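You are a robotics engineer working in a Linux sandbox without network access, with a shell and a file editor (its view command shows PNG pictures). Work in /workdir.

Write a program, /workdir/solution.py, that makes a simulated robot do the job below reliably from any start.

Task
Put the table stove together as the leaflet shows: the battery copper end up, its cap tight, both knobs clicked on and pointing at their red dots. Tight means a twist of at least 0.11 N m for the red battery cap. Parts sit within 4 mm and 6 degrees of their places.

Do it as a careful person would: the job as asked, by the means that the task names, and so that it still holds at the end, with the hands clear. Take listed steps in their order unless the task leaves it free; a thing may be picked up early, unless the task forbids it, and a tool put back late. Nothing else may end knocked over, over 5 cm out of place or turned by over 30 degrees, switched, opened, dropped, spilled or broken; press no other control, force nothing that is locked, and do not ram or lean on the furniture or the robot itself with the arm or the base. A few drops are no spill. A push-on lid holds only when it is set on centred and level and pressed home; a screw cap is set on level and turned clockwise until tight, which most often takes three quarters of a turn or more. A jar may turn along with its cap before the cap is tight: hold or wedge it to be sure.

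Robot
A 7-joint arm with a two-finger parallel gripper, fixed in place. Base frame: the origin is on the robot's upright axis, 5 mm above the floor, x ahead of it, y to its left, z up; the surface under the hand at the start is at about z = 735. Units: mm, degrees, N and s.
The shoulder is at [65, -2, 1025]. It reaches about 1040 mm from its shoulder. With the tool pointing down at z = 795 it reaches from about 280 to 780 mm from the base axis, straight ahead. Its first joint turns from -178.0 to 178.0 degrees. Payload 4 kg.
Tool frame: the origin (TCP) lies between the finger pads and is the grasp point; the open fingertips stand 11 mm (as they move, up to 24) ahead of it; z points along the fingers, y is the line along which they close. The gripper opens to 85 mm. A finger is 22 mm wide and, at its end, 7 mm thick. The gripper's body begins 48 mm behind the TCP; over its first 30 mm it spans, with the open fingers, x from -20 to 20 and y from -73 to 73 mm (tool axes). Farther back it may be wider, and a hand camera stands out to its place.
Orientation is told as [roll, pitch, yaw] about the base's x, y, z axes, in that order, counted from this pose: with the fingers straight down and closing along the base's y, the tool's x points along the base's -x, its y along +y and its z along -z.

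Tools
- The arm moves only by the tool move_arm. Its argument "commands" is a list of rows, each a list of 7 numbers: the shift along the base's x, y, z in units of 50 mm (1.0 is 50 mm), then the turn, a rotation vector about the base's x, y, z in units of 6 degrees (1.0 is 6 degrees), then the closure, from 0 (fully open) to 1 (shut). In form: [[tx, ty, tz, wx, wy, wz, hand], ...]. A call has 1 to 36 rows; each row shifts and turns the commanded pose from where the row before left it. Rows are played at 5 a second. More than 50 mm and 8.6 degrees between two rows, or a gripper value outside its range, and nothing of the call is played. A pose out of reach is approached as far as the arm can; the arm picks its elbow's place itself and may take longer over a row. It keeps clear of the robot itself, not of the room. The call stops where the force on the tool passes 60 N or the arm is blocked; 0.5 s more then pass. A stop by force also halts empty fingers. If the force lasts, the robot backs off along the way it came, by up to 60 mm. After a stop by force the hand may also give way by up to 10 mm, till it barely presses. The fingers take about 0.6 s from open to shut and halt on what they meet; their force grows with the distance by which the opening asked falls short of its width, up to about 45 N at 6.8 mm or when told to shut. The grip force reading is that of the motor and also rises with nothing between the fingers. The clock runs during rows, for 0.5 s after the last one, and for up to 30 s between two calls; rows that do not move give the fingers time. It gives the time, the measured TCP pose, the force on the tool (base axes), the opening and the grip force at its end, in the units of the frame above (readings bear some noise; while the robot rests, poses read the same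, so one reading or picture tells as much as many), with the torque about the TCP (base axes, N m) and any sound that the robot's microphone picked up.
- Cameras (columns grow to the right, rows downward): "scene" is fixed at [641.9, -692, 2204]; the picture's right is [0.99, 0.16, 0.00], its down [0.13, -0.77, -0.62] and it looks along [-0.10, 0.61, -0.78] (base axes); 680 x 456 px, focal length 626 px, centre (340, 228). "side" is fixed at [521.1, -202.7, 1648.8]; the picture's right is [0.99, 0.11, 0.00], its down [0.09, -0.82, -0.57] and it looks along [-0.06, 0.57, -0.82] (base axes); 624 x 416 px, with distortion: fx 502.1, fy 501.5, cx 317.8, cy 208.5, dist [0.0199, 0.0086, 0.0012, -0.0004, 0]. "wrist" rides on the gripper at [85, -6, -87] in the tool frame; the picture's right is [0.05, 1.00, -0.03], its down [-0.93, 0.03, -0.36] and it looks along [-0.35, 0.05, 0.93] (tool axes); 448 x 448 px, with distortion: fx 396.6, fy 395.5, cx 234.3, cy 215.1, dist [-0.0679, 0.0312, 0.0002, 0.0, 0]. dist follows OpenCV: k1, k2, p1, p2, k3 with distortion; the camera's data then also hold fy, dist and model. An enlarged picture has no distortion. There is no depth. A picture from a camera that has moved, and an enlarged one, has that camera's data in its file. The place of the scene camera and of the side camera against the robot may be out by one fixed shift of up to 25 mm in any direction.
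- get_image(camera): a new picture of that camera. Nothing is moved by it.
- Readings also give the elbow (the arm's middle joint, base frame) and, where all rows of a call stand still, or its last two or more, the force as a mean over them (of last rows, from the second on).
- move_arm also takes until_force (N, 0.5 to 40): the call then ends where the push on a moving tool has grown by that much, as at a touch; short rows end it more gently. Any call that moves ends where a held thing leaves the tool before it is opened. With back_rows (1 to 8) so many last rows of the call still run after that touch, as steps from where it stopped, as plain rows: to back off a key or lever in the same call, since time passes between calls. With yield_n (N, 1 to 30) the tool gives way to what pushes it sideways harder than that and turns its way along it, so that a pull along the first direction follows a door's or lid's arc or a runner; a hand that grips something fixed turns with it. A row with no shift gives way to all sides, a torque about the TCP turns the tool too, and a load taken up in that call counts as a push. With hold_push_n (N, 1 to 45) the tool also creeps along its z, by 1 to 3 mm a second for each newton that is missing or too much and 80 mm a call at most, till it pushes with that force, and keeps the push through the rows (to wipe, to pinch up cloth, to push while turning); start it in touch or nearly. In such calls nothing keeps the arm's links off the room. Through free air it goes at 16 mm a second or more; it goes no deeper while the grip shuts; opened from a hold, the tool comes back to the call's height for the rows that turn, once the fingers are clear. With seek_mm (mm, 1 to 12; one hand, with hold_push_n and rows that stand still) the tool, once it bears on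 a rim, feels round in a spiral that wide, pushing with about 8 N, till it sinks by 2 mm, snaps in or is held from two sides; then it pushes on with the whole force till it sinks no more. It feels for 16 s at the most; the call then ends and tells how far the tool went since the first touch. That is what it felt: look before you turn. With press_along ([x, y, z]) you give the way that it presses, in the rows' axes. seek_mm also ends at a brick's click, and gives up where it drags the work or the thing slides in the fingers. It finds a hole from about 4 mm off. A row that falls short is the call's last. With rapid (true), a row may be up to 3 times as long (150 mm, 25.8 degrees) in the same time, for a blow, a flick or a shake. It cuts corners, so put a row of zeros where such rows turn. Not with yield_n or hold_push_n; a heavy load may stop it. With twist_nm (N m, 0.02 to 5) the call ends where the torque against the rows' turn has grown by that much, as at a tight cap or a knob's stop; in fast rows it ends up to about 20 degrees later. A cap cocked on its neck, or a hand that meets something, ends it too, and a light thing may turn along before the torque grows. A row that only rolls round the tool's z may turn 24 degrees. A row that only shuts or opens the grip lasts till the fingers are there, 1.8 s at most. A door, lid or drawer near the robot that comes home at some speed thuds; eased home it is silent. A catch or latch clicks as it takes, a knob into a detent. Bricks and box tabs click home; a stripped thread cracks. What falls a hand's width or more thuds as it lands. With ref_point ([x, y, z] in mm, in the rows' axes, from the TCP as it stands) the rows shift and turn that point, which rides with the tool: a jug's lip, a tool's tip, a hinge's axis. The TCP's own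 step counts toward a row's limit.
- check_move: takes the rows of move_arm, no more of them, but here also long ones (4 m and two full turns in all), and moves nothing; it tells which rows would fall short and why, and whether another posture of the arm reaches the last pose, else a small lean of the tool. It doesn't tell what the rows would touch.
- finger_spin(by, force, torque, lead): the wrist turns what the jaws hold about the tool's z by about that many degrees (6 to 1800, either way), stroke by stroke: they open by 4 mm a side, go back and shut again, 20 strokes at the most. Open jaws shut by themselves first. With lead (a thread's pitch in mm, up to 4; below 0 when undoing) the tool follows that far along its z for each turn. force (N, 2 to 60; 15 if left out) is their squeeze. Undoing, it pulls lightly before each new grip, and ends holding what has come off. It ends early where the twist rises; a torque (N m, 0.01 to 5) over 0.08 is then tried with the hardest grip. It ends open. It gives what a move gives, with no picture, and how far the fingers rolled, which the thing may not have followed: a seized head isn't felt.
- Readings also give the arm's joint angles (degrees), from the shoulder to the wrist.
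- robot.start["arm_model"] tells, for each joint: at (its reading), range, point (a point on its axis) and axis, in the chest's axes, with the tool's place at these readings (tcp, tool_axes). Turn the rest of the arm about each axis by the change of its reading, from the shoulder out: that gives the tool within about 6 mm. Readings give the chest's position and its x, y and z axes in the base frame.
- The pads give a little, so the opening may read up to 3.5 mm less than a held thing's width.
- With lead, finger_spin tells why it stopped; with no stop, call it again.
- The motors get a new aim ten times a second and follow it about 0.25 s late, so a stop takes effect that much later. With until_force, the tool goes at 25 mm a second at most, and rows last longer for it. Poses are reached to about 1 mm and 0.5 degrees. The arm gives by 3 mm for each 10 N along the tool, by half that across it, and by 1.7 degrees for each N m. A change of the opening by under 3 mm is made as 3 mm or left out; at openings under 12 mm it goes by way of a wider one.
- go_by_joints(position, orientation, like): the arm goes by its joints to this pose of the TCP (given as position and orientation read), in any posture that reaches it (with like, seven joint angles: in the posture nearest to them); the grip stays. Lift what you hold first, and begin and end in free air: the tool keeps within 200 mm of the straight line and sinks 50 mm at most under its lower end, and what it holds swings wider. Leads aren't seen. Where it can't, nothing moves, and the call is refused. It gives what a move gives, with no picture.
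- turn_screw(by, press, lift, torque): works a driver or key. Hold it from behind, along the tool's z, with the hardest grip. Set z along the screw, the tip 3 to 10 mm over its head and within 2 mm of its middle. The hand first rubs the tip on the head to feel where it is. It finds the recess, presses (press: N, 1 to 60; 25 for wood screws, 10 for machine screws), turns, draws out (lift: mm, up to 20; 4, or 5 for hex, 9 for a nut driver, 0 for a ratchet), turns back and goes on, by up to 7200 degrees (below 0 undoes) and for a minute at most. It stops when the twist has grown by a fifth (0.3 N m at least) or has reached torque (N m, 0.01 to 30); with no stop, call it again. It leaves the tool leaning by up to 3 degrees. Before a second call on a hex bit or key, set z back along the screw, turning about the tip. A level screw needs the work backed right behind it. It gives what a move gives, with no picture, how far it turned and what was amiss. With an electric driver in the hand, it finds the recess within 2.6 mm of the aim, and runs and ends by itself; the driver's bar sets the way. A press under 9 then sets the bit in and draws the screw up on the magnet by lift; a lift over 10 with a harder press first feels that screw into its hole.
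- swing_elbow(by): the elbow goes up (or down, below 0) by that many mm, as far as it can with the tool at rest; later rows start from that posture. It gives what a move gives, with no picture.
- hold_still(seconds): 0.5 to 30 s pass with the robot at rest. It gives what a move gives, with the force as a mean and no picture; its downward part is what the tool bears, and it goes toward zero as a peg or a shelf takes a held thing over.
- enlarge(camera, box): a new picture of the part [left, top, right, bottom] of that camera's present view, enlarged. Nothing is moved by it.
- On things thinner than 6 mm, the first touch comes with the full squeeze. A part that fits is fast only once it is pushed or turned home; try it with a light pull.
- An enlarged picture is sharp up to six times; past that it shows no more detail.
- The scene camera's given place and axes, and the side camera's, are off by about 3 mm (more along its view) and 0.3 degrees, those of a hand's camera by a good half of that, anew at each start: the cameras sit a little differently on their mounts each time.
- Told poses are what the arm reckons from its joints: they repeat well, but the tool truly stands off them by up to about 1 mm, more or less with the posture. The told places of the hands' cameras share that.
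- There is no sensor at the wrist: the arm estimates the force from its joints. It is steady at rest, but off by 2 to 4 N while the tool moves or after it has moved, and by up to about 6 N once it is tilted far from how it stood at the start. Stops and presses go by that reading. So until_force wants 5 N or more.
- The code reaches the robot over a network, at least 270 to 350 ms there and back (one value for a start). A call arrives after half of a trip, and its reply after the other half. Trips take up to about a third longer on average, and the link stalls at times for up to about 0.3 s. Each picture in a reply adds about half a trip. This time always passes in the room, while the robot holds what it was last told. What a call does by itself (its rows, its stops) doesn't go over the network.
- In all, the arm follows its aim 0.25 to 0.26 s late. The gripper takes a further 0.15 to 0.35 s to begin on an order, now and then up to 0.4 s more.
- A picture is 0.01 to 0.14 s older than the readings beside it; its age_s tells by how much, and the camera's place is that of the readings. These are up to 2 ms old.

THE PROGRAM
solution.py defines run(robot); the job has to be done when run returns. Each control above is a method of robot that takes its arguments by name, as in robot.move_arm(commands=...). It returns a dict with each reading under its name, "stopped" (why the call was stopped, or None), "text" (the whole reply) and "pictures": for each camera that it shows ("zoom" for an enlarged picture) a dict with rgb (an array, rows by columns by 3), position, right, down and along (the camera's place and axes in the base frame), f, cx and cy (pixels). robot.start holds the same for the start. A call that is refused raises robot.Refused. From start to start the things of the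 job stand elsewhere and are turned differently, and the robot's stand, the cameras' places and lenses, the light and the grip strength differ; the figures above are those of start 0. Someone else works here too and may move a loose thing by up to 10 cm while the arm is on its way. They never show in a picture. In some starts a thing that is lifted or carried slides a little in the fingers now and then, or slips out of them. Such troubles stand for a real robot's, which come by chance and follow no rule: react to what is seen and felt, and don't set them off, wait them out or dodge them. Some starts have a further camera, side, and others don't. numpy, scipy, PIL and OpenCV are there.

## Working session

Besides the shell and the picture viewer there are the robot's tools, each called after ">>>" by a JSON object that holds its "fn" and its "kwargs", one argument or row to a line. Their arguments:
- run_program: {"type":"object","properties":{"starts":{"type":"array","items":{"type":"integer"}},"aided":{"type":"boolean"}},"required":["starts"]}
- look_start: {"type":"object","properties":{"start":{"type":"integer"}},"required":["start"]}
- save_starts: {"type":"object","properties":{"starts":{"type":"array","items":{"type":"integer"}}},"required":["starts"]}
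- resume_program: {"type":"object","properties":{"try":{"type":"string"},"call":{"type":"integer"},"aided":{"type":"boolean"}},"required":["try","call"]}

Start 0 reads:
time_s: 0.0
position: [190.0, 418.6, 1000.2]
orientation: [0.0, 0.0, 0.0]
force: [0.0, 0.0, 0.0]
torque: [0.0, 0.0, 0.0]
finger_gap: 85.1
gripper_force: 0.0
joint angles: [72.5, 20.0, -0.1, 90.5, 0.0, 69.5, 107.5]
elbow: [108.2, 136.0, 1420.0]
chest position: [-0.1, -0.0, 1024.9]
chest axes: [[1.0, 0.0004, 0.0], [-0.0004, 1.0, 0.0], [0.0, 0.0, 1.0]]
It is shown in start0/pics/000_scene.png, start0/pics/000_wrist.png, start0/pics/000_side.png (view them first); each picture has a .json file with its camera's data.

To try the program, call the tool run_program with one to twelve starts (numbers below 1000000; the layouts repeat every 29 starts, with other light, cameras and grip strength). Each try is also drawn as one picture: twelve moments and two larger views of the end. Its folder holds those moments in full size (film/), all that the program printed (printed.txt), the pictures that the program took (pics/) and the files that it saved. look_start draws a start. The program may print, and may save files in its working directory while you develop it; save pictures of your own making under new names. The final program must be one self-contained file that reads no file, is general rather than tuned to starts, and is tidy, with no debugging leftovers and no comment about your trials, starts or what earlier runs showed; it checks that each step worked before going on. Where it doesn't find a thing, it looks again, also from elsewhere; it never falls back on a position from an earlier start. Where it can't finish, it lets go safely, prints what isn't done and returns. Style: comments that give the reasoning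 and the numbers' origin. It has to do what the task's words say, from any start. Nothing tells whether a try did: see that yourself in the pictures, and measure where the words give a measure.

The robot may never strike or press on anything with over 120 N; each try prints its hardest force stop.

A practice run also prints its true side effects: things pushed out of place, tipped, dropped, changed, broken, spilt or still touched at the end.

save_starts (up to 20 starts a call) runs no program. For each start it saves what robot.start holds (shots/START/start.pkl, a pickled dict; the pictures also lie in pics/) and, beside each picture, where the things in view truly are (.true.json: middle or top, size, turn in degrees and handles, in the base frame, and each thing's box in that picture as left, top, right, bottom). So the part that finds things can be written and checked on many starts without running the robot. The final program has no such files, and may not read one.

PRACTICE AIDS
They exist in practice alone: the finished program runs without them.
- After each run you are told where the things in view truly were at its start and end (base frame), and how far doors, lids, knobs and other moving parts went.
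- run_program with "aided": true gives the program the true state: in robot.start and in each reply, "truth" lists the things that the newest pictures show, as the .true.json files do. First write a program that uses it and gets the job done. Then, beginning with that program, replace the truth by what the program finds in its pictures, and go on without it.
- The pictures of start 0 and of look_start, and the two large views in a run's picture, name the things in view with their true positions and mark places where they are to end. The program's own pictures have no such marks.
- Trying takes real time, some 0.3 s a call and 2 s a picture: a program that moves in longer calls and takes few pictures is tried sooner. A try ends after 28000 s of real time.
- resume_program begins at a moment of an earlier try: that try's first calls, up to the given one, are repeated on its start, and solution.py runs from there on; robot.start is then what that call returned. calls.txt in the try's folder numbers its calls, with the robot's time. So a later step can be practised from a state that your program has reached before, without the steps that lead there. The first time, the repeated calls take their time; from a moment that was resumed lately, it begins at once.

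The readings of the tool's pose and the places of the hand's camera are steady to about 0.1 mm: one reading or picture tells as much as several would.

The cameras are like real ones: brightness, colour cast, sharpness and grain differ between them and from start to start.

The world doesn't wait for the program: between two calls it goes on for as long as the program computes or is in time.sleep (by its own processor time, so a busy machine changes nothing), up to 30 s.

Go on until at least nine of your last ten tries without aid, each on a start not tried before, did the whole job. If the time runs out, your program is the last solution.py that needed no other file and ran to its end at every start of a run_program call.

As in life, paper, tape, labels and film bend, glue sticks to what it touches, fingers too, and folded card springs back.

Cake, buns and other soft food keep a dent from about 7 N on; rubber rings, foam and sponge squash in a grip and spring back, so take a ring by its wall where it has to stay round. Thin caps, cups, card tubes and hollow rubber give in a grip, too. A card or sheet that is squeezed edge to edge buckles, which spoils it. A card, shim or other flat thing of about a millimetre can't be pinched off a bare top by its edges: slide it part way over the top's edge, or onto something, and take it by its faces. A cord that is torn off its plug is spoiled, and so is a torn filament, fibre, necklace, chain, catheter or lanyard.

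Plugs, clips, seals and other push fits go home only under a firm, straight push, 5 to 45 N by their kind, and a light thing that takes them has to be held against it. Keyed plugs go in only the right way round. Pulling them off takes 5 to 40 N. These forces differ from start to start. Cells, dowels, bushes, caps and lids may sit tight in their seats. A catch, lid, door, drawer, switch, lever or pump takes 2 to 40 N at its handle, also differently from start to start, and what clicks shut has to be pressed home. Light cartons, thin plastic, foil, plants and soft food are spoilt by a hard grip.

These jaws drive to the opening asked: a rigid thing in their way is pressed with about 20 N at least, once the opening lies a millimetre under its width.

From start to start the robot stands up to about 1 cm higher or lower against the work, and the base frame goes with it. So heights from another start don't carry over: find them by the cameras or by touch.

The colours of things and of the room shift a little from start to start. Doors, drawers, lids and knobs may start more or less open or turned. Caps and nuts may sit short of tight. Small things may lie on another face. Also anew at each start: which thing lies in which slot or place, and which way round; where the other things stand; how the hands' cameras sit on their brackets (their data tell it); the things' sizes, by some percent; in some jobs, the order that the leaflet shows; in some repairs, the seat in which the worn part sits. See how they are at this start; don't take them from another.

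```bash
cd /workdir; ls -laR . | head -50; cat start0/pics/*.json; nproc; free -g; python3 -c "import cv2,numpy,scipy;print(cv2.__version__,numpy.__version__,scipy.__version__)"
```

```text
.:
total 16
drwxr-xr-x  4 agent agent 4096 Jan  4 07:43 .
drwxr-xr-x 22 root  root  4096 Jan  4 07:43 ..
drwxr-xr-x  2 agent agent 4096 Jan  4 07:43 pics
drwxr-xr-x  3 agent agent 4096 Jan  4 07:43 start0

./pics:
total 8
drwxr-xr-x 2 agent agent 4096 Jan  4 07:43 .
drwxr-xr-x 4 agent agent 4096 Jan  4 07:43 ..

./start0:
total 12
drwxr-xr-x 3 agent agent 4096 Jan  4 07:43 .
drwxr-xr-x 4 agent agent 4096 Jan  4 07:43 ..
drwxr-xr-x 2 agent agent 4096 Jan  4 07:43 pics

./start0/pics:
total 1100
drwxr-xr-x 2 agent agent   4096 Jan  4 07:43 .
drwxr-xr-x 3 agent agent   4096 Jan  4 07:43 ..
-rw-r--r-- 1 agent agent    196 Jan  1  1970 000_scene.json
-rw-r--r-- 1 agent agent 469516 Jan  1  1970 000_scene.png
-rw-r--r-- 1 agent agent    273 Jan  1  1970 000_side.json
-rw-r--r-- 1 agent agent 375475 Jan  1  1970 000_side.png
-rw-r--r-- 1 agent agent    271 Jan  1  1970 000_wrist.json
-rw-r--r-- 1 agent agent 257888 Jan  1  1970 000_wrist.png
{"position": [641.9, -692.0, 2204.0], "right": [0.9868, 0.1621, 0.0], "down": [0.1271, -0.7735, -0.6209], "along": [-0.1007, 0.6127, -0.7839], "f": 626.4, "cx": 340.0, "cy": 228.0, "age_s": 0.088}{"position": [521.1, -202.7, 1648.8], "right": [0.9941, 0.1089, 0.0], "down": [0.0895, -0.8169, -0.5699], "along": [-0.062, 0.5665, -0.8217], "f": 502.1, "cx": 317.8, "cy": 208.5, "fy": 501.5, "dist": [0.0199, 0.0086, 0.0012, -0.0004, 0], "model": "radial", "age_s": 0.125}{"position": [104.9, 412.3, 1086.4], "right": [-0.0459, 0.9985, 0.0293], "down": [0.9344, 0.0325, 0.3549], "along": [0.3534, 0.0437, -0.9344], "f": 396.6, "cx": 234.3, "cy": 215.1, "fy": 395.5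, "dist": [-0.0679, 0.0312, 0.0002, 0.0, 0], "model": "radial", "age_s": 0.025}2
               total        used        free      shared  buff/cache   available
Mem:               3           0           3           0           0           3
Swap:              0           0           0
4.12.0 2.3.5 1.16.1
```

View /workdir/start0/pics/000_scene.png

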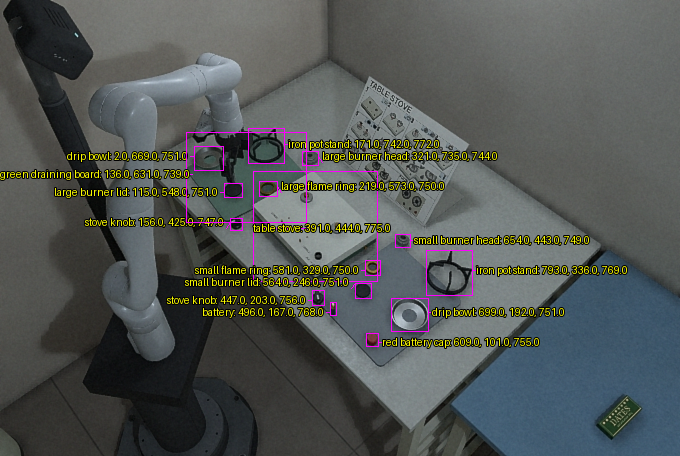

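View /workdir/start0/pics/000_wrist.png

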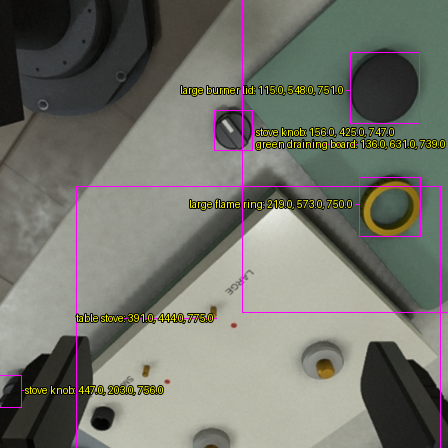

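View /workdir/start0/pics/000_side.png

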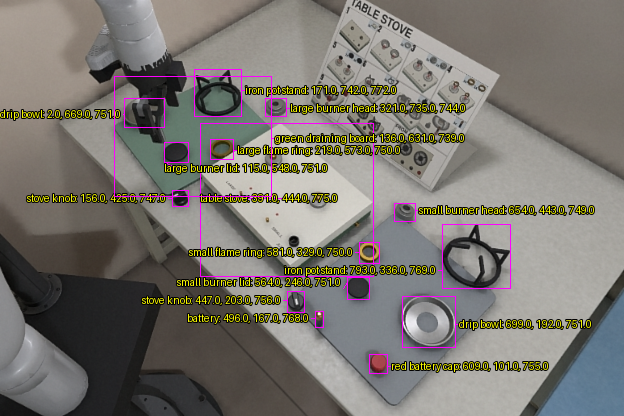

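>>> {"fn": "save_starts", "kwargs": {
  "starts": [0,1,2,3,4,5,6,7,8,9,10,11,12,13,14,15,16,17,18,19]
}}

```text
shots/0: start.pkl, pics/000_scene.true.json, pics/000_wrist.true.json, pics/000_side.true.json
shots/1: start.pkl, pics/000_scene.true.json, pics/000_wrist.true.json, pics/000_side.true.json
shots/2: start.pkl, pics/000_scene.true.json, pics/000_wrist.true.json, pics/000_side.true.json
shots/3: start.pkl, pics/000_scene.true.json, pics/000_wrist.true.json, pics/000_side.true.json
shots/4: start.pkl, pics/000_scene.true.json, pics/000_wrist.true.json, pics/000_side.true.json
shots/5: start.pkl, pics/000_scene.true.json, pics/000_wrist.true.json, pics/000_side.true.json
shots/6: start.pkl, pics/000_scene.true.json, pics/000_wrist.true.json, pics/000_side.true.json
shots/7: start.pkl, pics/000_scene.true.json, pics/000_wrist.true.json, pics/000_side.true.json
shots/8: start.pkl, pics/000_scene.true.json, pics/000_wrist.true.json, pics/000_side.true.json
shots/9: start.pkl, pics/000_scene.true.json, pics/000_wrist.true.json, pics/000_side.true.json
shots/10: start.pkl, pics/000_scene.true.json, pics/000_wrist.true.json, pics/000_side.true.json
shots/11: start.pkl, pics/000_scene.true.json, pics/000_wrist.true.json, pics/000_side.true.json
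shots/12: start.pkl, pics/000_scene.true.json, pics/000_wrist.true.json, pics/000_side.true.json
shots/13: start.pkl, pics/000_scene.true.json, pics/000_wrist.true.json, pics/000_side.true.json
shots/14: start.pkl, pics/000_scene.true.json, pics/000_wrist.true.json, pics/000_side.true.json
shots/15: start.pkl, pics/000_scene.true.json, pics/000_wrist.true.json, pics/000_side.true.json
shots/16: start.pkl, pics/000_scene.true.json, pics/000_wrist.true.json, pics/000_side.true.json
shots/17: start.pkl, pics/000_scene.true.json, pics/000_wrist.true.json, pics/000_side.true.json
shots/18: start.pkl, pics/000_scene.true.json, pics/000_wrist.true.json, pics/000_side.true.json
shots/19: start.pkl, pics/000_scene.true.json, pics/000_wrist.true.json, pics/000_side.true.json
```

```bash
cd /workdir; ls -R shots/0; cat shots/0/pics/*scene*.true.json; python3 -c "
import pickle
d=pickle.load(open('shots/0/start.pkl','rb'))
for k,v in d.items():
    if k!='pictures': print(k,repr(v))
for k,v in d['pictures'].items():
    print(k,{a:(b if a!='rgb' else b.shape) for a,b in v.items()})
"
```

```text
shots/0:
pics
start.pkl

shots/0/pics:
000_scene.json
000_scene.png
000_scene.true.json
000_side.json
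000_side.png
000_side.true.json
000_wrist.json
000_wrist.png
000_wrist.true.json
{"time_s": 0.0, "things": [{"name": "table stove", "centre": [391.0, 444.0, 775.0], "size": [306.0, 226.0, 80.0], "yaw": -42.0, "tilt": 0, "foot_top_z": [735.0, 815.0], "box": [253, 171, 377, 281]}, {"name": "drip bowl", "centre": [2.0, 669.0, 751.0], "size": [99.0, 99.0, 14.0], "yaw": -124.0, "tilt": 0, "foot_top_z": [744.0, 759.0], "box": [194, 146, 223, 170]}, {"name": "large burner head", "centre": [321.0, 735.0, 744.0], "size": [54.0, 54.0, 18.0], "yaw": -135.0, "tilt": 0, "foot_top_z": [735.0, 753.0], "box": [302, 151, 318, 165]}, {"name": "large flame ring", "centre": [219.0, 573.0, 750.0], "size": [54.0, 54.0, 11.0], "yaw": -161.0, "tilt": 0, "foot_top_z": [744.0, 756.0], "box": [259, 181, 277, 196]}, {"name": "large burner lid", "centre": [115.0, 548.0, 751.0], "size": [55.0, 55.0, 14.0], "yaw": -47.0, "tilt": 0, "foot_top_z": [744.0, 758.0], "box": [224, 183, 242, 197]}, {"name": "iron pot stand", "centre": [171.0, 742.0, 772.0], "size": [119.0, 119.0, 55.0], "yaw": 111.0, "tilt": 0, "foot_top_z": [744.0, 800.0], "box": [248, 128, 284, 163]}, {"name": "drip bowl", "centre": [699.0, 192.0, 751.0], "size": [99.0, 99.0, 14.0], "yaw": -109.0, "tilt": 0, "foot_top_z": [744.0, 759.0], "box": [391, 298, 428, 331]}, {"name": "small burner head", "centre": [654.0, 443.0, 749.0], "size": [42.0, 42.0, 18.0], "yaw": 157.0, "tilt": 16, "foot_top_z": [733.0, 765.0], "box": [395, 234, 410, 247]}, {"name": "small flame ring", "centre": [581.0, 329.0, 750.0], "size": [42.0, 42.0, 11.0], "yaw": 68.0, "tilt": 0, "foot_top_z": [744.0, 756.0], "box": [365, 260, 380, 275]}, {"name": "small burner lid", "centre": [564.0, 246.0, 751.0], "size": [44.0, 44.0, 14.0], "yaw": -76.0, "tilt": 0, "foot_top_z": [744.0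, 758.0], "box": [355, 283, 371, 298]}, {"name": "iron pot stand", "centre": [793.0, 336.0, 769.0], "size": [119.0, 119.0, 55.0], "yaw": -44.0, "tilt": 7, "foot_top_z": [734.0, 804.0], "box": [426, 250, 472, 295]}, {"name": "battery", "centre": [496.0, 167.0, 768.0], "size": [13.0, 13.0, 48.0], "yaw": -118.0, "tilt": 0, "foot_top_z": [744.0, 792.0], "box": [330, 302, 336, 315]}, {"name": "stove knob", "centre": [156.0, 425.0, 747.0], "size": [33.0, 33.0, 24.0], "yaw": 130.0, "tilt": 0, "foot_top_z": [735.0, 759.0], "box": [230, 218, 242, 230]}, {"name": "stove knob", "centre": [447.0, 203.0, 756.0], "size": [33.0, 33.0, 24.0], "yaw": -161.0, "tilt": 0, "foot_top_z": [744.0, 769.0], "box": [312, 290, 324, 305]}, {"name": "red battery cap", "centre": [609.0, 101.0, 755.0], "size": [30.0, 30.0, 21.0], "yaw": 139.0, "tilt": 0, "foot_top_z": [744.0, 765.0], "box": [366, 333, 378, 346]}, {"name": "green draining board", "centre": [136.0, 631.0, 739.0], "size": [274.0, 305.0, 10.0], "yaw": -45.0, "tilt": 0, "foot_top_z": [735.0, 744.0], "box": [186, 132, 306, 222]}]}stopped None
text 'time_s: 0.0\nposition: [190.0, 418.6, 1000.2]\norientation: [0.0, 0.0, 0.0]\nforce: [0.0, 0.0, 0.0]\ntorque: [0.0, 0.0, 0.0]\nfinger_gap: 85.1\ngripper_force: 0.0\njoint angles: [72.5, 20.0, -0.1, 90.5, 0.0, 69.5, 107.5]\nelbow: [108.2, 136.0, 1420.0]\nchest position: [-0.1, -0.0, 1024.9]\nchest axes: [[1.0, 0.0004, 0.0], [-0.0004, 1.0, 0.0], [0.0, 0.0, 1.0]]'
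time_s 0.0
position [190.0, 418.6, 1000.2]
orientation [0.0, 0.0, 0.0]
force [0.0, 0.0, 0.0]
torque [0.0, 0.0, 0.0]
finger_gap 85.1
gripper_force 0.0
joint angles [72.5, 20.0, -0.1, 90.5, 0.0, 69.5, 107.5]
elbow [108.2, 136.0, 1420.0]
chest position [-0.1, -0.0, 1024.9]
chest axes [[1.0, 0.0004, 0.0], [-0.0004, 1.0, 0.0], [0.0, 0.0, 1.0]]
arm_model {'at': [72.48, 20.0, -0.07, 90.52, 0.02, 69.49, 107.46], 'range': [[-175.0, 175.0], [-126.0, 126.0], [-175.0, 175.0], [2.0, 145.0], [-175.0, 175.0], [-117.0, 117.0], [-175.0, 175.0]], 'point': [[60.0, 0.0, -128.4], [65.1, -1.6, 0.0], [92.9, 65.1, 197.7], [108.5, 135.6, 395.4], [160.9, 323.8, 322.3], [190.4, 418.5, 285.1], [190.2, 418.5, 117.7]], 'axis': [[0.0, 0.0, 1.0], [-0.9536, 0.301, 0.0], [-0.103, -0.3262, -0.9397], [-0.954, 0.2999, 0.0004], [-0.2807, -0.8934, 0.3507], [-0.954, 0.2998, 0.0001], [0.0002, 0.0003, 1.0]], 'slides': [False, False, False, False, False, False, False], 'tcp': [190.2, 418.4, -24.4], 'tool_axes': [[-1.0, -0.0002, 0.0002], [-0.0002, 1.0, -0.0003], [-0.0002, -0.0003, -1.0]]}
scene {'position': array([ 641.9, -692. , 2204. ]), 'right': array([0.9868, 0.1621, 0.    ]), 'down': array([ 0.1271, -0.7735, -0.6209]), 'along': array([-0.1007,  0.6127, -0.7839]), 'f': 626.4, 'cx': 340.0, 'cy': 228.0, 'age_s': 0.088, 'rgb': (456, 680, 3)}
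wrist {'position': array([ 104.9,  412.3, 1086.4]), 'right': array([-0.0459,  0.9985,  0.0293]), 'down': array([0.9344, 0.0325, 0.3549]), 'along': array([ 0.3534,  0.0437, -0.9344]), 'f': 396.6, 'cx': 234.3, 'cy': 215.1, 'fy': 395.5, 'dist': array([-0.0679,  0.0312,  0.0002,  0.    ,  0.    ]), 'model': 'radial', 'age_s': 0.025, 'rgb': (448, 448, 3)}
side {'position': array([ 521.1, -202.7, 1648.8]), 'right': array([0.9941, 0.1089, 0.    ]), 'down': array([ 0.0895, -0.8169, -0.5699]), 'along': array([-0.062 ,  0.5665, -0.8217]), 'f': 502.1, 'cx': 317.8, 'cy': 208.5, 'fy': 501.5, 'dist': array([ 0.0199,  0.0086,  0.0012, -0.0004,  0.    ]), 'model': 'radial', 'age_s': 0.125, 'rgb': (416, 624, 3)}
```

```bash
cd /workdir; ls . shots; mkdir -p dev; cat > dev/mont.py <<'E'
import sys,cv2,numpy as np
def mont(files,out,cols=3,scale=1.0):
    ims=[cv2.imread(f) if isinstance(f,str) else f for f in files]
    ims=[cv2.resize(i,None,fx=scale,fy=scale,interpolation=cv2.INTER_AREA if scale<1 else cv2.INTER_CUBIC) for i in ims]
    h=max(i.shape[0] for i in ims);w=max(i.shape[1] for i in ims)
    rows=(len(ims)+cols-1)//cols
    M=np.zeros((rows*h,cols*w,3),np.uint8)
    for k,i in enumerate(ims):
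        y,x=k//cols*h,k%cols*w
        M[y:y+i.shape[0],x:x+i.shape[1]]=i
        if isinstance(files[k],str): cv2.putText(M,'/'.join(files[k].split('/')[-3:])[-34:],(x+3,y+12),0,0.4,(0,255,255),1)
    cv2.imwrite(out,M)
if __name__=='__main__':
    mont(sys.argv[4:],sys.argv[1],int(sys.argv[2]),float(sys.argv[3]))
E
python3 dev/mont.py /tmp/a.png 3 1 shots/{1,2,3,4,5,6,7,8,9}/pics/000_side.png
```

```text
.:
pics
shots
start0

shots:
0
1
10
11
12
13
14
15
16
17
18
19
2
3
4
5
6
7
8
9
```

View /tmp/a.png

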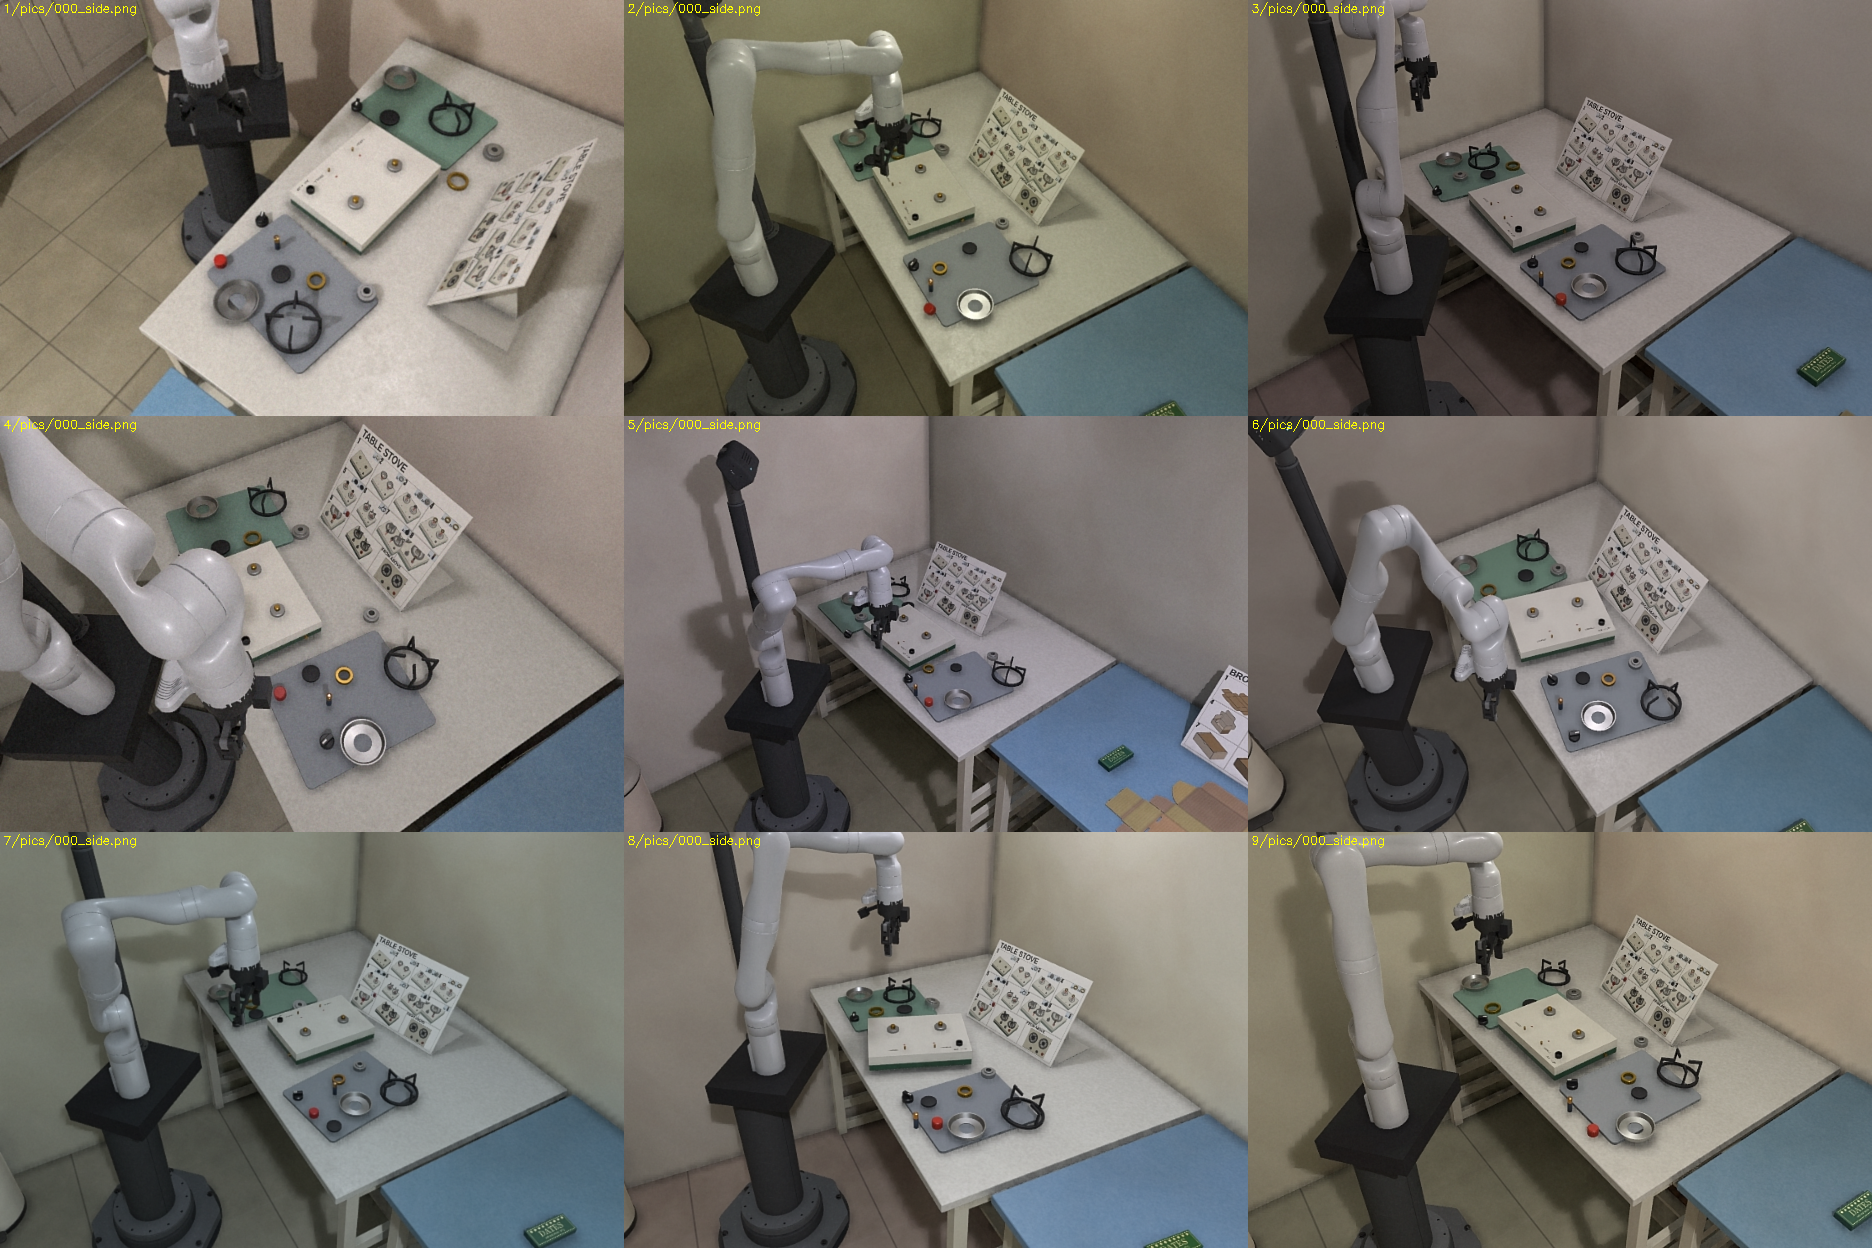

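>>> {"fn": "save_starts", "kwargs": {
  "starts": [20,21,22,23,24,25,26,27,28,29,30,31,58,59]
}}

```text
shots/20: start.pkl, pics/000_scene.true.json, pics/000_wrist.true.json, pics/000_side.true.json
shots/21: start.pkl, pics/000_scene.true.json, pics/000_wrist.true.json, pics/000_side.true.json
shots/22: start.pkl, pics/000_scene.true.json, pics/000_wrist.true.json, pics/000_side.true.json
shots/23: start.pkl, pics/000_scene.true.json, pics/000_wrist.true.json, pics/000_side.true.json
shots/24: start.pkl, pics/000_scene.true.json, pics/000_wrist.true.json, pics/000_side.true.json
shots/25: start.pkl, pics/000_scene.true.json, pics/000_wrist.true.json, pics/000_side.true.json
shots/26: start.pkl, pics/000_scene.true.json, pics/000_wrist.true.json, pics/000_side.true.json
shots/27: start.pkl, pics/000_scene.true.json, pics/000_wrist.true.json, pics/000_side.true.json
shots/28: start.pkl, pics/000_scene.true.json, pics/000_wrist.true.json, pics/000_side.true.json
shots/29: start.pkl, pics/000_scene.true.json, pics/000_wrist.true.json, pics/000_side.true.json
shots/30: start.pkl, pics/000_scene.true.json, pics/000_wrist.true.json, pics/000_side.true.json
shots/31: start.pkl, pics/000_scene.true.json, pics/000_wrist.true.json, pics/000_side.true.json
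shots/58: start.pkl, pics/000_scene.true.json, pics/000_wrist.true.json, pics/000_side.true.json
shots/59: start.pkl, pics/000_scene.true.json, pics/000_wrist.true.json, pics/000_side.true.json
```

```bash
cd /workdir; cat > dev/tab.py <<'E'
import json,glob,pickle,numpy as np,os,collections
T=collections.defaultdict(list)
for s in sorted(int(x) for x in os.listdir('shots')):
    d=pickle.load(open(f'shots/{s}/start.pkl','rb'))
    th={}
    for f in glob.glob(f'shots/{s}/pics/*.true.json'):
        for t in json.load(open(f))['things']:
            th[(t['name'],tuple(t.get('centre',t.get('top',[0]))))]=t
    print(s,d['position'],d['orientation'],d['joint angles'],list(d['pictures']),[p['rgb'].shape[:2] for p in d['pictures'].values()],round(d['pictures']['wrist']['f']),len(th))
    for (n,c),t in th.items(): T[n].append((s,t))
for n,l in T.items():
    print(n,len(l))
    if n=='table stove':
        for s,t in l: print('  ',s,{k:v for k,v in t.items() if k not in('name','box')})
    else:
        C=np.array([t['centre'] for s,t in l]);S=np.array([t['size'] for s,t in l])
        r=np.hypot(C[:,0]-60,C[:,1])
        print('  ',C.min(0),C.max(0),S.min(0),S.max(0),'r',r.min().round(),r.max().round(),'tilt',[(s,t['tilt']) for s,t in l if t['tilt']>0], set(k for s,t in l for k in t))
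E
python3 dev/tab.py
```

```text
0 [190.0, 418.6, 1000.2] [0.0, 0.0, 0.0] [72.5, 20.0, -0.1, 90.5, 0.0, 69.5, 107.5] ['scene', 'wrist', 'side'] [(456, 680), (448, 448), (416, 624)] 397 16
1 [464.1, 58.9, 1058.3] [0.0, 0.0, 0.0] [-31.4, 23.0, -58.0, 86.8, 19.6, 81.2, 152.5] ['scene', 'wrist', 'side'] [(456, 680), (448, 448), (416, 624)] 418 16
2 [372.0, 268.9, 1104.4] [0.1, 0.0, 0.1] [40.7, 13.5, 0.2, 80.2, -0.2, 86.3, 139.6] ['scene', 'wrist', 'side'] [(456, 680), (448, 448), (416, 624)] 405 16
3 [79.1, 442.2, 1085.4] [0.2, 0.0, -0.2] [87.3, 17.8, 0.0, 77.8, -0.1, 84.2, 92.4] ['scene', 'wrist', 'side'] [(456, 680), (448, 448), (416, 624)] 395 16
4 [462.7, -129.8, 1014.6] [0.0, 0.0, -0.1] [11.7, 19.9, 41.3, 92.6, -13.6, 72.7, -148.1] ['scene', 'wrist', 'side'] [(456, 680), (448, 448), (416, 624)] 400 16
5 [459.5, 24.8, 1065.0] [0.0, -0.1, 0.0] [-45.1, 42.0, -94.5, 87.1, 42.1, 95.1, 133.7] ['scene', 'wrist', 'side'] [(456, 680), (448, 448), (416, 624)] 389 16
6 [500.7, -210.7, 1042.7] [0.0, 0.0, 0.0] [-4.5, 27.1, 34.9, 75.6, -15.3, 82.0, -141.4] ['scene', 'wrist', 'side'] [(456, 680), (448, 448), (416, 624)] 419 15
7 [459.4, 30.2, 1111.4] [0.0, 0.0, -0.2] [-43.6, 33.3, -86.3, 79.5, 33.5, 96.8, 142.4] ['scene', 'wrist', 'side'] [(456, 680), (448, 448), (416, 624)] 404 15
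8 [417.3, 192.8, 1093.8] [-0.1, 0.0, 0.0] [4.9, 15.4, -31.4, 82.1, 8.1, 84.7, 143.8] ['scene', 'wrist', 'side'] [(456, 680), (448, 448), (416, 624)] 406 16
9 [290.8, 239.1, 1122.7] [0.1, -0.1, 0.0] [44.8, 2.5, -1.0, 89.9, 0.0, 87.6, 134.2] ['scene', 'wrist', 'side'] [(456, 680), (448, 448), (416, 624)] 384 15
10 [422.5, 181.6, 1033.3] [0.0, 0.0, 0.1] [-1.3, 18.1, -37.4, 91.3, 11.3, 74.5, 142.2] ['scene', 'wrist', 'side'] [(456, 680), (448, 448), (416, 624)] 371 16
11 [429.8, 143.5, 1084.6] [0.0, 0.0, 0.0] [-20.4, 20.4, -59.1, 84.7, 17.5, 84.8, 141.3] ['scene', 'wrist', 'side'] [(456, 680), (448, 448), (416, 624)] 421 16
12 [366.0, 278.1, 1040.7] [0.0, 0.0, 0.0] [36.5, 15.4, -7.3, 89.6, 2.0, 75.1, 135.9] ['scene', 'wrist', 'side'] [(456, 680), (448, 448), (416, 624)] 434 16
13 [256.9, 274.3, 1119.2] [-0.1, 0.1, 0.0] [53.9, 3.3, -0.3, 89.6, 0.0, 87.2, 125.8] ['scene', 'wrist', 'side'] [(456, 680), (448, 448), (416, 624)] 381 16
14 [542.8, 35.9, 1005.4] [0.2, -0.1, 0.0] [-27.4, 36.3, -56.4, 79.5, 29.9, 79.8, 151.2] ['scene', 'wrist', 'side'] [(456, 680), (448, 448), (416, 624)] 422 16
15 [75.4, 412.1, 1036.7] [0.0, 0.0, 0.0] [87.1, 15.1, -0.8, 90.5, 0.2, 74.3, 92.1] ['scene', 'wrist', 'side'] [(456, 680), (448, 448), (416, 624)] 409 16
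16 [212.9, 425.5, 1067.3] [0.0, 0.0, 0.0] [72.1, 19.5, 3.0, 78.6, -1.0, 81.9, 110.8] ['scene', 'wrist', 'side'] [(456, 680), (448, 448), (416, 624)] 408 16
17 [246.0, 388.5, 1066.7] [0.0, 0.0, -0.1] [62.3, 16.7, -2.7, 82.7, 0.8, 80.5, 114.9] ['scene', 'wrist', 'side'] [(456, 680), (448, 448), (416, 624)] 355 16
18 [155.4, 342.3, 1106.4] [0.0, 0.0, 0.1] [73.8, 5.8, -0.5, 89.2, 0.1, 85.0, 105.8] ['scene', 'wrist', 'side'] [(456, 680), (448, 448), (416, 624)] 385 15
19 [93.1, 464.5, 1023.6] [0.0, 0.1, 0.0] [84.5, 22.6, -1.8, 82.2, 0.6, 75.2, 93.6] ['scene', 'wrist', 'side'] [(456, 680), (448, 448), (416, 624)] 353 16
20 [-25.2, 375.8, 1111.0] [0.1, 0.0, 0.0] [86.9, 10.8, -19.6, 83.1, 3.6, 86.6, 73.6] ['scene', 'wrist', 'side'] [(456, 680), (448, 448), (416, 624)] 396 15
21 [128.6, 353.5, 1115.6] [0.0, 0.0, 0.0] [78.0, 6.4, -0.9, 86.9, 0.1, 86.8, 101.0] ['scene', 'wrist', 'side'] [(456, 680), (448, 448), (416, 624)] 354 15
22 [452.4, 170.7, 1070.3] [0.0, 0.0, 0.0] [-7.6, 22.0, -46.0, 81.6, 15.7, 83.0, 141.8] ['scene', 'wrist', 'side'] [(456, 680), (448, 448), (416, 624)] 373 16
23 [49.7, 373.2, 1084.1] [0.0, 0.0, 0.0] [90.7, 8.6, -0.8, 90.1, 0.1, 81.3, 88.5] ['scene', 'wrist', 'side'] [(456, 680), (448, 448), (416, 624)] 397 16
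24 [459.1, 291.2, 1050.2] [0.0, -0.1, -0.1] [30.1, 26.2, -9.8, 72.2, 4.4, 81.9, 140.4] ['scene', 'wrist', 'side'] [(456, 680), (448, 448), (416, 624)] 379 16
25 [434.7, -63.5, 1094.4] [0.0, 0.0, 0.0] [19.9, 9.8, 36.2, 88.3, -5.8, 83.7, -163.4] ['scene', 'wrist', 'side'] [(456, 680), (448, 448), (416, 624)] 409 16
26 [487.2, 175.3, 1033.5] [0.0, 0.0, 0.1] [-4.2, 27.3, -42.0, 80.5, 18.2, 79.0, 141.9] ['scene', 'wrist', 'side'] [(456, 680), (448, 448), (416, 624)] 435 16
27 [214.6, 406.4, 1090.8] [0.0, 0.0, 0.0] [67.6, 16.9, -2.0, 78.1, 0.6, 85.0, 110.5] ['scene', 'wrist', 'side'] [(456, 680), (448, 448), (416, 624)] 362 16
28 [236.0, 394.5, 1069.5] [0.0, 0.0, 0.0] [64.4, 16.9, -1.9, 82.0, 0.6, 81.1, 113.7] ['scene', 'wrist', 'side'] [(456, 680), (448, 448), (416, 624)] 420 16
29 [2.8, 376.7, 1060.0] [0.1, 0.1, 0.0] [97.8, 10.1, -0.7, 92.7, 0.0, 77.1, 81.5] ['scene', 'wrist', 'side'] [(456, 680), (448, 448), (416, 624)] 398 16
30 [393.8, 166.4, 1003.5] [-0.2, 0.0, -0.1] [-9.0, 16.7, -45.4, 100.6, 12.9, 68.1, 139.9] ['scene', 'wrist', 'side'] [(456, 680), (448, 448), (416, 624)] 389 16
31 [-25.5, 375.5, 1096.2] [0.0, 0.0, 0.0] [88.1, 10.9, -18.0, 85.7, 3.4, 84.0, 73.8] ['scene', 'wrist', 'side'] [(456, 680), (448, 448), (416, 624)] 411 15
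58 [146.7, 435.9, 1079.6] [0.0, 0.0, 0.1] [80.7, 18.2, 3.2, 78.2, -1.0, 83.6, 102.4] ['scene', 'wrist', 'side'] [(456, 680), (448, 448), (416, 624)] 390 16
59 [204.4, 383.0, 1025.1] [0.0, 0.0, 0.1] [68.3, 15.2, -1.1, 92.6, 0.3, 72.2, 110.6] ['scene', 'wrist', 'side'] [(456, 680), (448, 448), (416, 624)] 380 16
table stove 34
   0 {'centre': [391.0, 444.0, 775.0], 'size': [306.0, 226.0, 80.0], 'yaw': -42.0, 'tilt': 0, 'foot_top_z': [735.0, 815.0]}
   1 {'centre': [427.0, 392.0, 774.0], 'size': [316.0, 233.0, 83.0], 'yaw': -48.0, 'tilt': 0, 'foot_top_z': [733.0, 816.0]}
   2 {'centre': [334.0, 502.0, 776.0], 'size': [313.0, 231.0, 82.0], 'yaw': -41.0, 'tilt': 0, 'foot_top_z': [735.0, 817.0]}
   3 {'centre': [379.0, 328.0, 772.0], 'size': [304.0, 224.0, 80.0], 'yaw': -56.0, 'tilt': 0, 'foot_top_z': [732.0, 812.0]}
   4 {'centre': [398.0, 263.0, 773.0], 'size': [300.0, 221.0, 79.0], 'yaw': -59.0, 'tilt': 0, 'foot_top_z': [734.0, 813.0]}
   5 {'centre': [427.0, 429.0, 782.0], 'size': [316.0, 233.0, 83.0], 'yaw': -38.0, 'tilt': 0, 'foot_top_z': [740.0, 823.0]}
   6 {'centre': [584.0, 292.0, 781.0], 'size': [317.0, 234.0, 83.0], 'yaw': 25.0, 'tilt': 0, 'foot_top_z': [739.0, 823.0]}
   7 {'centre': [503.0, 445.0, 779.0], 'size': [297.0, 219.0, 78.0], 'yaw': -131.0, 'tilt': 0, 'foot_top_z': [740.0, 818.0]}
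   8 {'centre': [493.0, 182.0, 780.0], 'size': [319.0, 235.0, 84.0], 'yaw': 16.0, 'tilt': 0, 'foot_top_z': [738.0, 822.0]}
   9 {'centre': [404.0, 426.0, 790.0], 'size': [315.0, 232.0, 83.0], 'yaw': -39.0, 'tilt': 0, 'foot_top_z': [749.0, 831.0]}
   10 {'centre': [521.0, 390.0, 772.0], 'size': [304.0, 224.0, 80.0], 'yaw': 137.0, 'tilt': 0, 'foot_top_z': [732.0, 812.0]}
   11 {'centre': [432.0, 418.0, 778.0], 'size': [304.0, 224.0, 80.0], 'yaw': 140.0, 'tilt': 0, 'foot_top_z': [738.0, 818.0]}
   12 {'centre': [481.0, 297.0, 790.0], 'size': [314.0, 232.0, 83.0], 'yaw': -47.0, 'tilt': 0, 'foot_top_z': [749.0, 831.0]}
   13 {'centre': [526.0, 257.0, 790.0], 'size': [312.0, 230.0, 82.0], 'yaw': -139.0, 'tilt': 0, 'foot_top_z': [749.0, 830.0]}
   14 {'centre': [446.0, 359.0, 780.0], 'size': [314.0, 232.0, 82.0], 'yaw': -44.0, 'tilt': 0, 'foot_top_z': [739.0, 821.0]}
   15 {'centre': [236.0, 450.0, 775.0], 'size': [315.0, 233.0, 83.0], 'yaw': -121.0, 'tilt': 0, 'foot_top_z': [733.0, 816.0]}
   16 {'centre': [509.0, 403.0, 791.0], 'size': [319.0, 235.0, 84.0], 'yaw': 37.0, 'tilt': 0, 'foot_top_z': [749.0, 833.0]}
   17 {'centre': [372.0, 346.0, 771.0], 'size': [300.0, 221.0, 79.0], 'yaw': -136.0, 'tilt': 0, 'foot_top_z': [731.0, 810.0]}
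   18 {'centre': [360.0, 459.0, 780.0], 'size': [306.0, 226.0, 80.0], 'yaw': -30.0, 'tilt': 0, 'foot_top_z': [740.0, 820.0]}
   19 {'centre': [329.0, 408.0, 788.0], 'size': [312.0, 230.0, 82.0], 'yaw': -43.0, 'tilt': 0, 'foot_top_z': [747.0, 829.0]}
   20 {'centre': [351.0, 463.0, 783.0], 'size': [304.0, 224.0, 80.0], 'yaw': -38.0, 'tilt': 0, 'foot_top_z': [743.0, 823.0]}
   21 {'centre': [474.0, 343.0, 786.0], 'size': [312.0, 230.0, 82.0], 'yaw': -55.0, 'tilt': 0, 'foot_top_z': [745.0, 827.0]}
   22 {'centre': [413.0, 511.0, 784.0], 'size': [296.0, 218.0, 78.0], 'yaw': -127.0, 'tilt': 0, 'foot_top_z': [745.0, 822.0]}
   23 {'centre': [303.0, 497.0, 776.0], 'size': [317.0, 234.0, 83.0], 'yaw': 60.0, 'tilt': 0, 'foot_top_z': [734.0, 818.0]}
   24 {'centre': [436.0, 312.0, 783.0], 'size': [317.0, 234.0, 83.0], 'yaw': -49.0, 'tilt': 0, 'foot_top_z': [742.0, 825.0]}
   25 {'centre': [465.0, 291.0, 789.0], 'size': [303.0, 223.0, 79.0], 'yaw': 34.0, 'tilt': 0, 'foot_top_z': [749.0, 829.0]}
   26 {'centre': [418.0, 463.0, 770.0], 'size': [302.0, 223.0, 79.0], 'yaw': -34.0, 'tilt': 0, 'foot_top_z': [730.0, 809.0]}
   27 {'centre': [523.0, 280.0, 789.0], 'size': [299.0, 221.0, 78.0], 'yaw': -47.0, 'tilt': 0, 'foot_top_z': [750.0, 828.0]}
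   28 {'centre': [471.0, 464.0, 783.0], 'size': [312.0, 230.0, 82.0], 'yaw': 43.0, 'tilt': 0, 'foot_top_z': [742.0, 824.0]}
   29 {'centre': [391.0, 444.0, 775.0], 'size': [306.0, 226.0, 80.0], 'yaw': -42.0, 'tilt': 0, 'foot_top_z': [735.0, 815.0]}
   30 {'centre': [427.0, 392.0, 774.0], 'size': [316.0, 233.0, 83.0], 'yaw': -48.0, 'tilt': 0, 'foot_top_z': [733.0, 816.0]}
   31 {'centre': [334.0, 502.0, 776.0], 'size': [313.0, 231.0, 82.0], 'yaw': -41.0, 'tilt': 0, 'foot_top_z': [735.0, 817.0]}
   58 {'centre': [391.0, 444.0, 775.0], 'size': [306.0, 226.0, 80.0], 'yaw': -42.0, 'tilt': 0, 'foot_top_z': [735.0, 815.0]}
   59 {'centre': [427.0, 392.0, 774.0], 'size': [316.0, 233.0, 83.0], 'yaw': -48.0, 'tilt': 0, 'foot_top_z': [733.0, 816.0]}
drip bowl 68
   [-152. -187.  745.] [768. 695. 767.] [96. 96. 14.] [104. 104.  15.] r 421.0 717.0 tilt [(10, 8), (15, 10), (20, 12), (21, 7)] {'name', 'size', 'yaw', 'foot_top_z', 'box', 'tilt', 'centre'}
large burner head 34
   [143. 482. 742.] [551. 817. 768.] [52. 52. 18.] [56. 56. 19.] r 518.0 841.0 tilt [(2, 12), (7, 19), (8, 17), (12, 11), (14, 4), (23, 12), (31, 12)] {'name', 'size', 'yaw', 'foot_top_z', 'box', 'tilt', 'centre'}
large flame ring 34
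   [ 66. 375. 739.] [466. 663. 766.] [52. 52. 11.] [56. 56. 12.] r 440.0 739.0 tilt [] {'name', 'size', 'yaw', 'foot_top_z', 'box', 'tilt', 'centre'}
large burner lid 34
   [ -4. 401. 746.] [450. 781. 767.] [54. 54. 13.] [58. 58. 14.] r 470.0 837.0 tilt [] {'name', 'size', 'yaw', 'foot_top_z', 'box', 'tilt', 'centre'}
iron pot stand 68
   [ 26. -97. 764.] [933. 848. 788.] [115. 115.  54.] [124. 124.  58.] r 595.0 873.0 tilt [(0, 7), (2, 7), (2, 7), (4, 8), (5, 7), (5, 8), (8, 9), (9, 6), (9, 10), (10, 9), (13, 7), (14, 7), (20, 6), (21, 7), (22, 6), (23, 8), (26, 7), (29, 7), (31, 7), (31, 7), (58, 7)] {'name', 'size', 'yaw', 'foot_top_z', 'box', 'tilt', 'centre'}
small burner head 34
   [439.  43. 739.] [849. 503. 768.] [41. 41. 18.] [44. 44. 19.] r 509.0 825.0 tilt [(0, 16), (10, 1), (14, 15), (19, 14), (29, 16), (58, 16)] {'name', 'size', 'yaw', 'foot_top_z', 'box', 'tilt', 'centre'}
small flame ring 34
   [491. -33. 745.] [769. 443. 766.] [41. 41. 11.] [44. 44. 12.] r 485.0 714.0 tilt [] {'name', 'size', 'yaw', 'foot_top_z', 'box', 'tilt', 'centre'}
small burner lid 34
   [ 382. -159.  746.] [709. 377. 767.] [43. 43. 13.] [46. 46. 14.] r 355.0 732.0 tilt [(25, 9)] {'name', 'size', 'yaw', 'foot_top_z', 'box', 'tilt', 'centre'}
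battery 34
   [ 449. -193.  763.] [654. 270. 784.] [13. 13. 46.] [14. 14. 50.] r 402.0 631.0 tilt [] {'name', 'size', 'yaw', 'foot_top_z', 'box', 'tilt', 'centre'}
stove knob 68
   [ -12. -137.  742.] [687. 541. 772.] [31. 31. 24.] [34. 34. 25.] r 361.0 639.0 tilt [(5, 30), (12, 28), (13, 35), (15, 22), (17, 127), (22, 29)] {'name', 'size', 'yaw', 'foot_top_z', 'box', 'tilt', 'centre'}
red battery cap 34
   [ 204. -189.  750.] [669. 477. 770.] [29. 29. 20.] [31. 31. 22.] r 394.0 617.0 tilt [(2, 27), (11, 27), (12, 23), (31, 27)] {'name', 'size', 'yaw', 'foot_top_z', 'box', 'tilt', 'centre'}
green draining board 15
   [  1. 437. 737.] [321. 679. 755.] [247. 305.   9.] [278. 346.  11.] r 509.0 696.0 tilt [] {'name', 'size', 'yaw', 'foot_top_z', 'box', 'tilt', 'centre'}
grey draining board 11
   [591.   9. 735.] [696. 288. 754.] [249. 317.   9.] [280. 355.  11.] r 574.0 679.0 tilt [] {'name', 'size', 'yaw', 'foot_top_z', 'box', 'tilt', 'centre'}
table stove leaflet 1
   [659. 570. 873.] [659. 570. 873.] [417. 191. 263.] [417. 191. 263.] r 827.0 827.0 tilt [] {'name', 'size', 'yaw', 'foot_top_z', 'box', 'tilt', 'centre'}
```

```bash
cd /workdir; cat > solution.py <<'E'
import numpy as np
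def run(robot):
    r=robot.enlarge(camera='side',box=[310,0,510,200]); print(r['text']); print({k:(v if k!='rgb' else v.shape) for k,v in r['pictures']['zoom'].items()})
    for b in ([320,0,420,100],[400,30,500,130],[320,70,420,170],[390,95,490,195],[200,120,380,280],[280,220,400,340],[390,190,520,320],[300,280,470,400]):
        r=robot.enlarge(camera='side',box=b)
    r=robot.enlarge(camera='wrist',box=[195,90,275,170]); print(r['text']); print({k:(v if k!='rgb' else v.shape) for k,v in r['pictures']['zoom'].items()})
    r=robot.enlarge(camera='wrist',box=[280,320,360,400])
    r=robot.enlarge(camera='wrist',box=[180,270,260,350])
    r=robot.enlarge(camera='wrist',box=[0,0,448,448]); print(r['text']); print({k:(v if k!='rgb' else v.shape) for k,v in r['pictures']['zoom'].items()})
    print(r.keys()); print(r.get('truth'))
E
```

```text
(no output)
```

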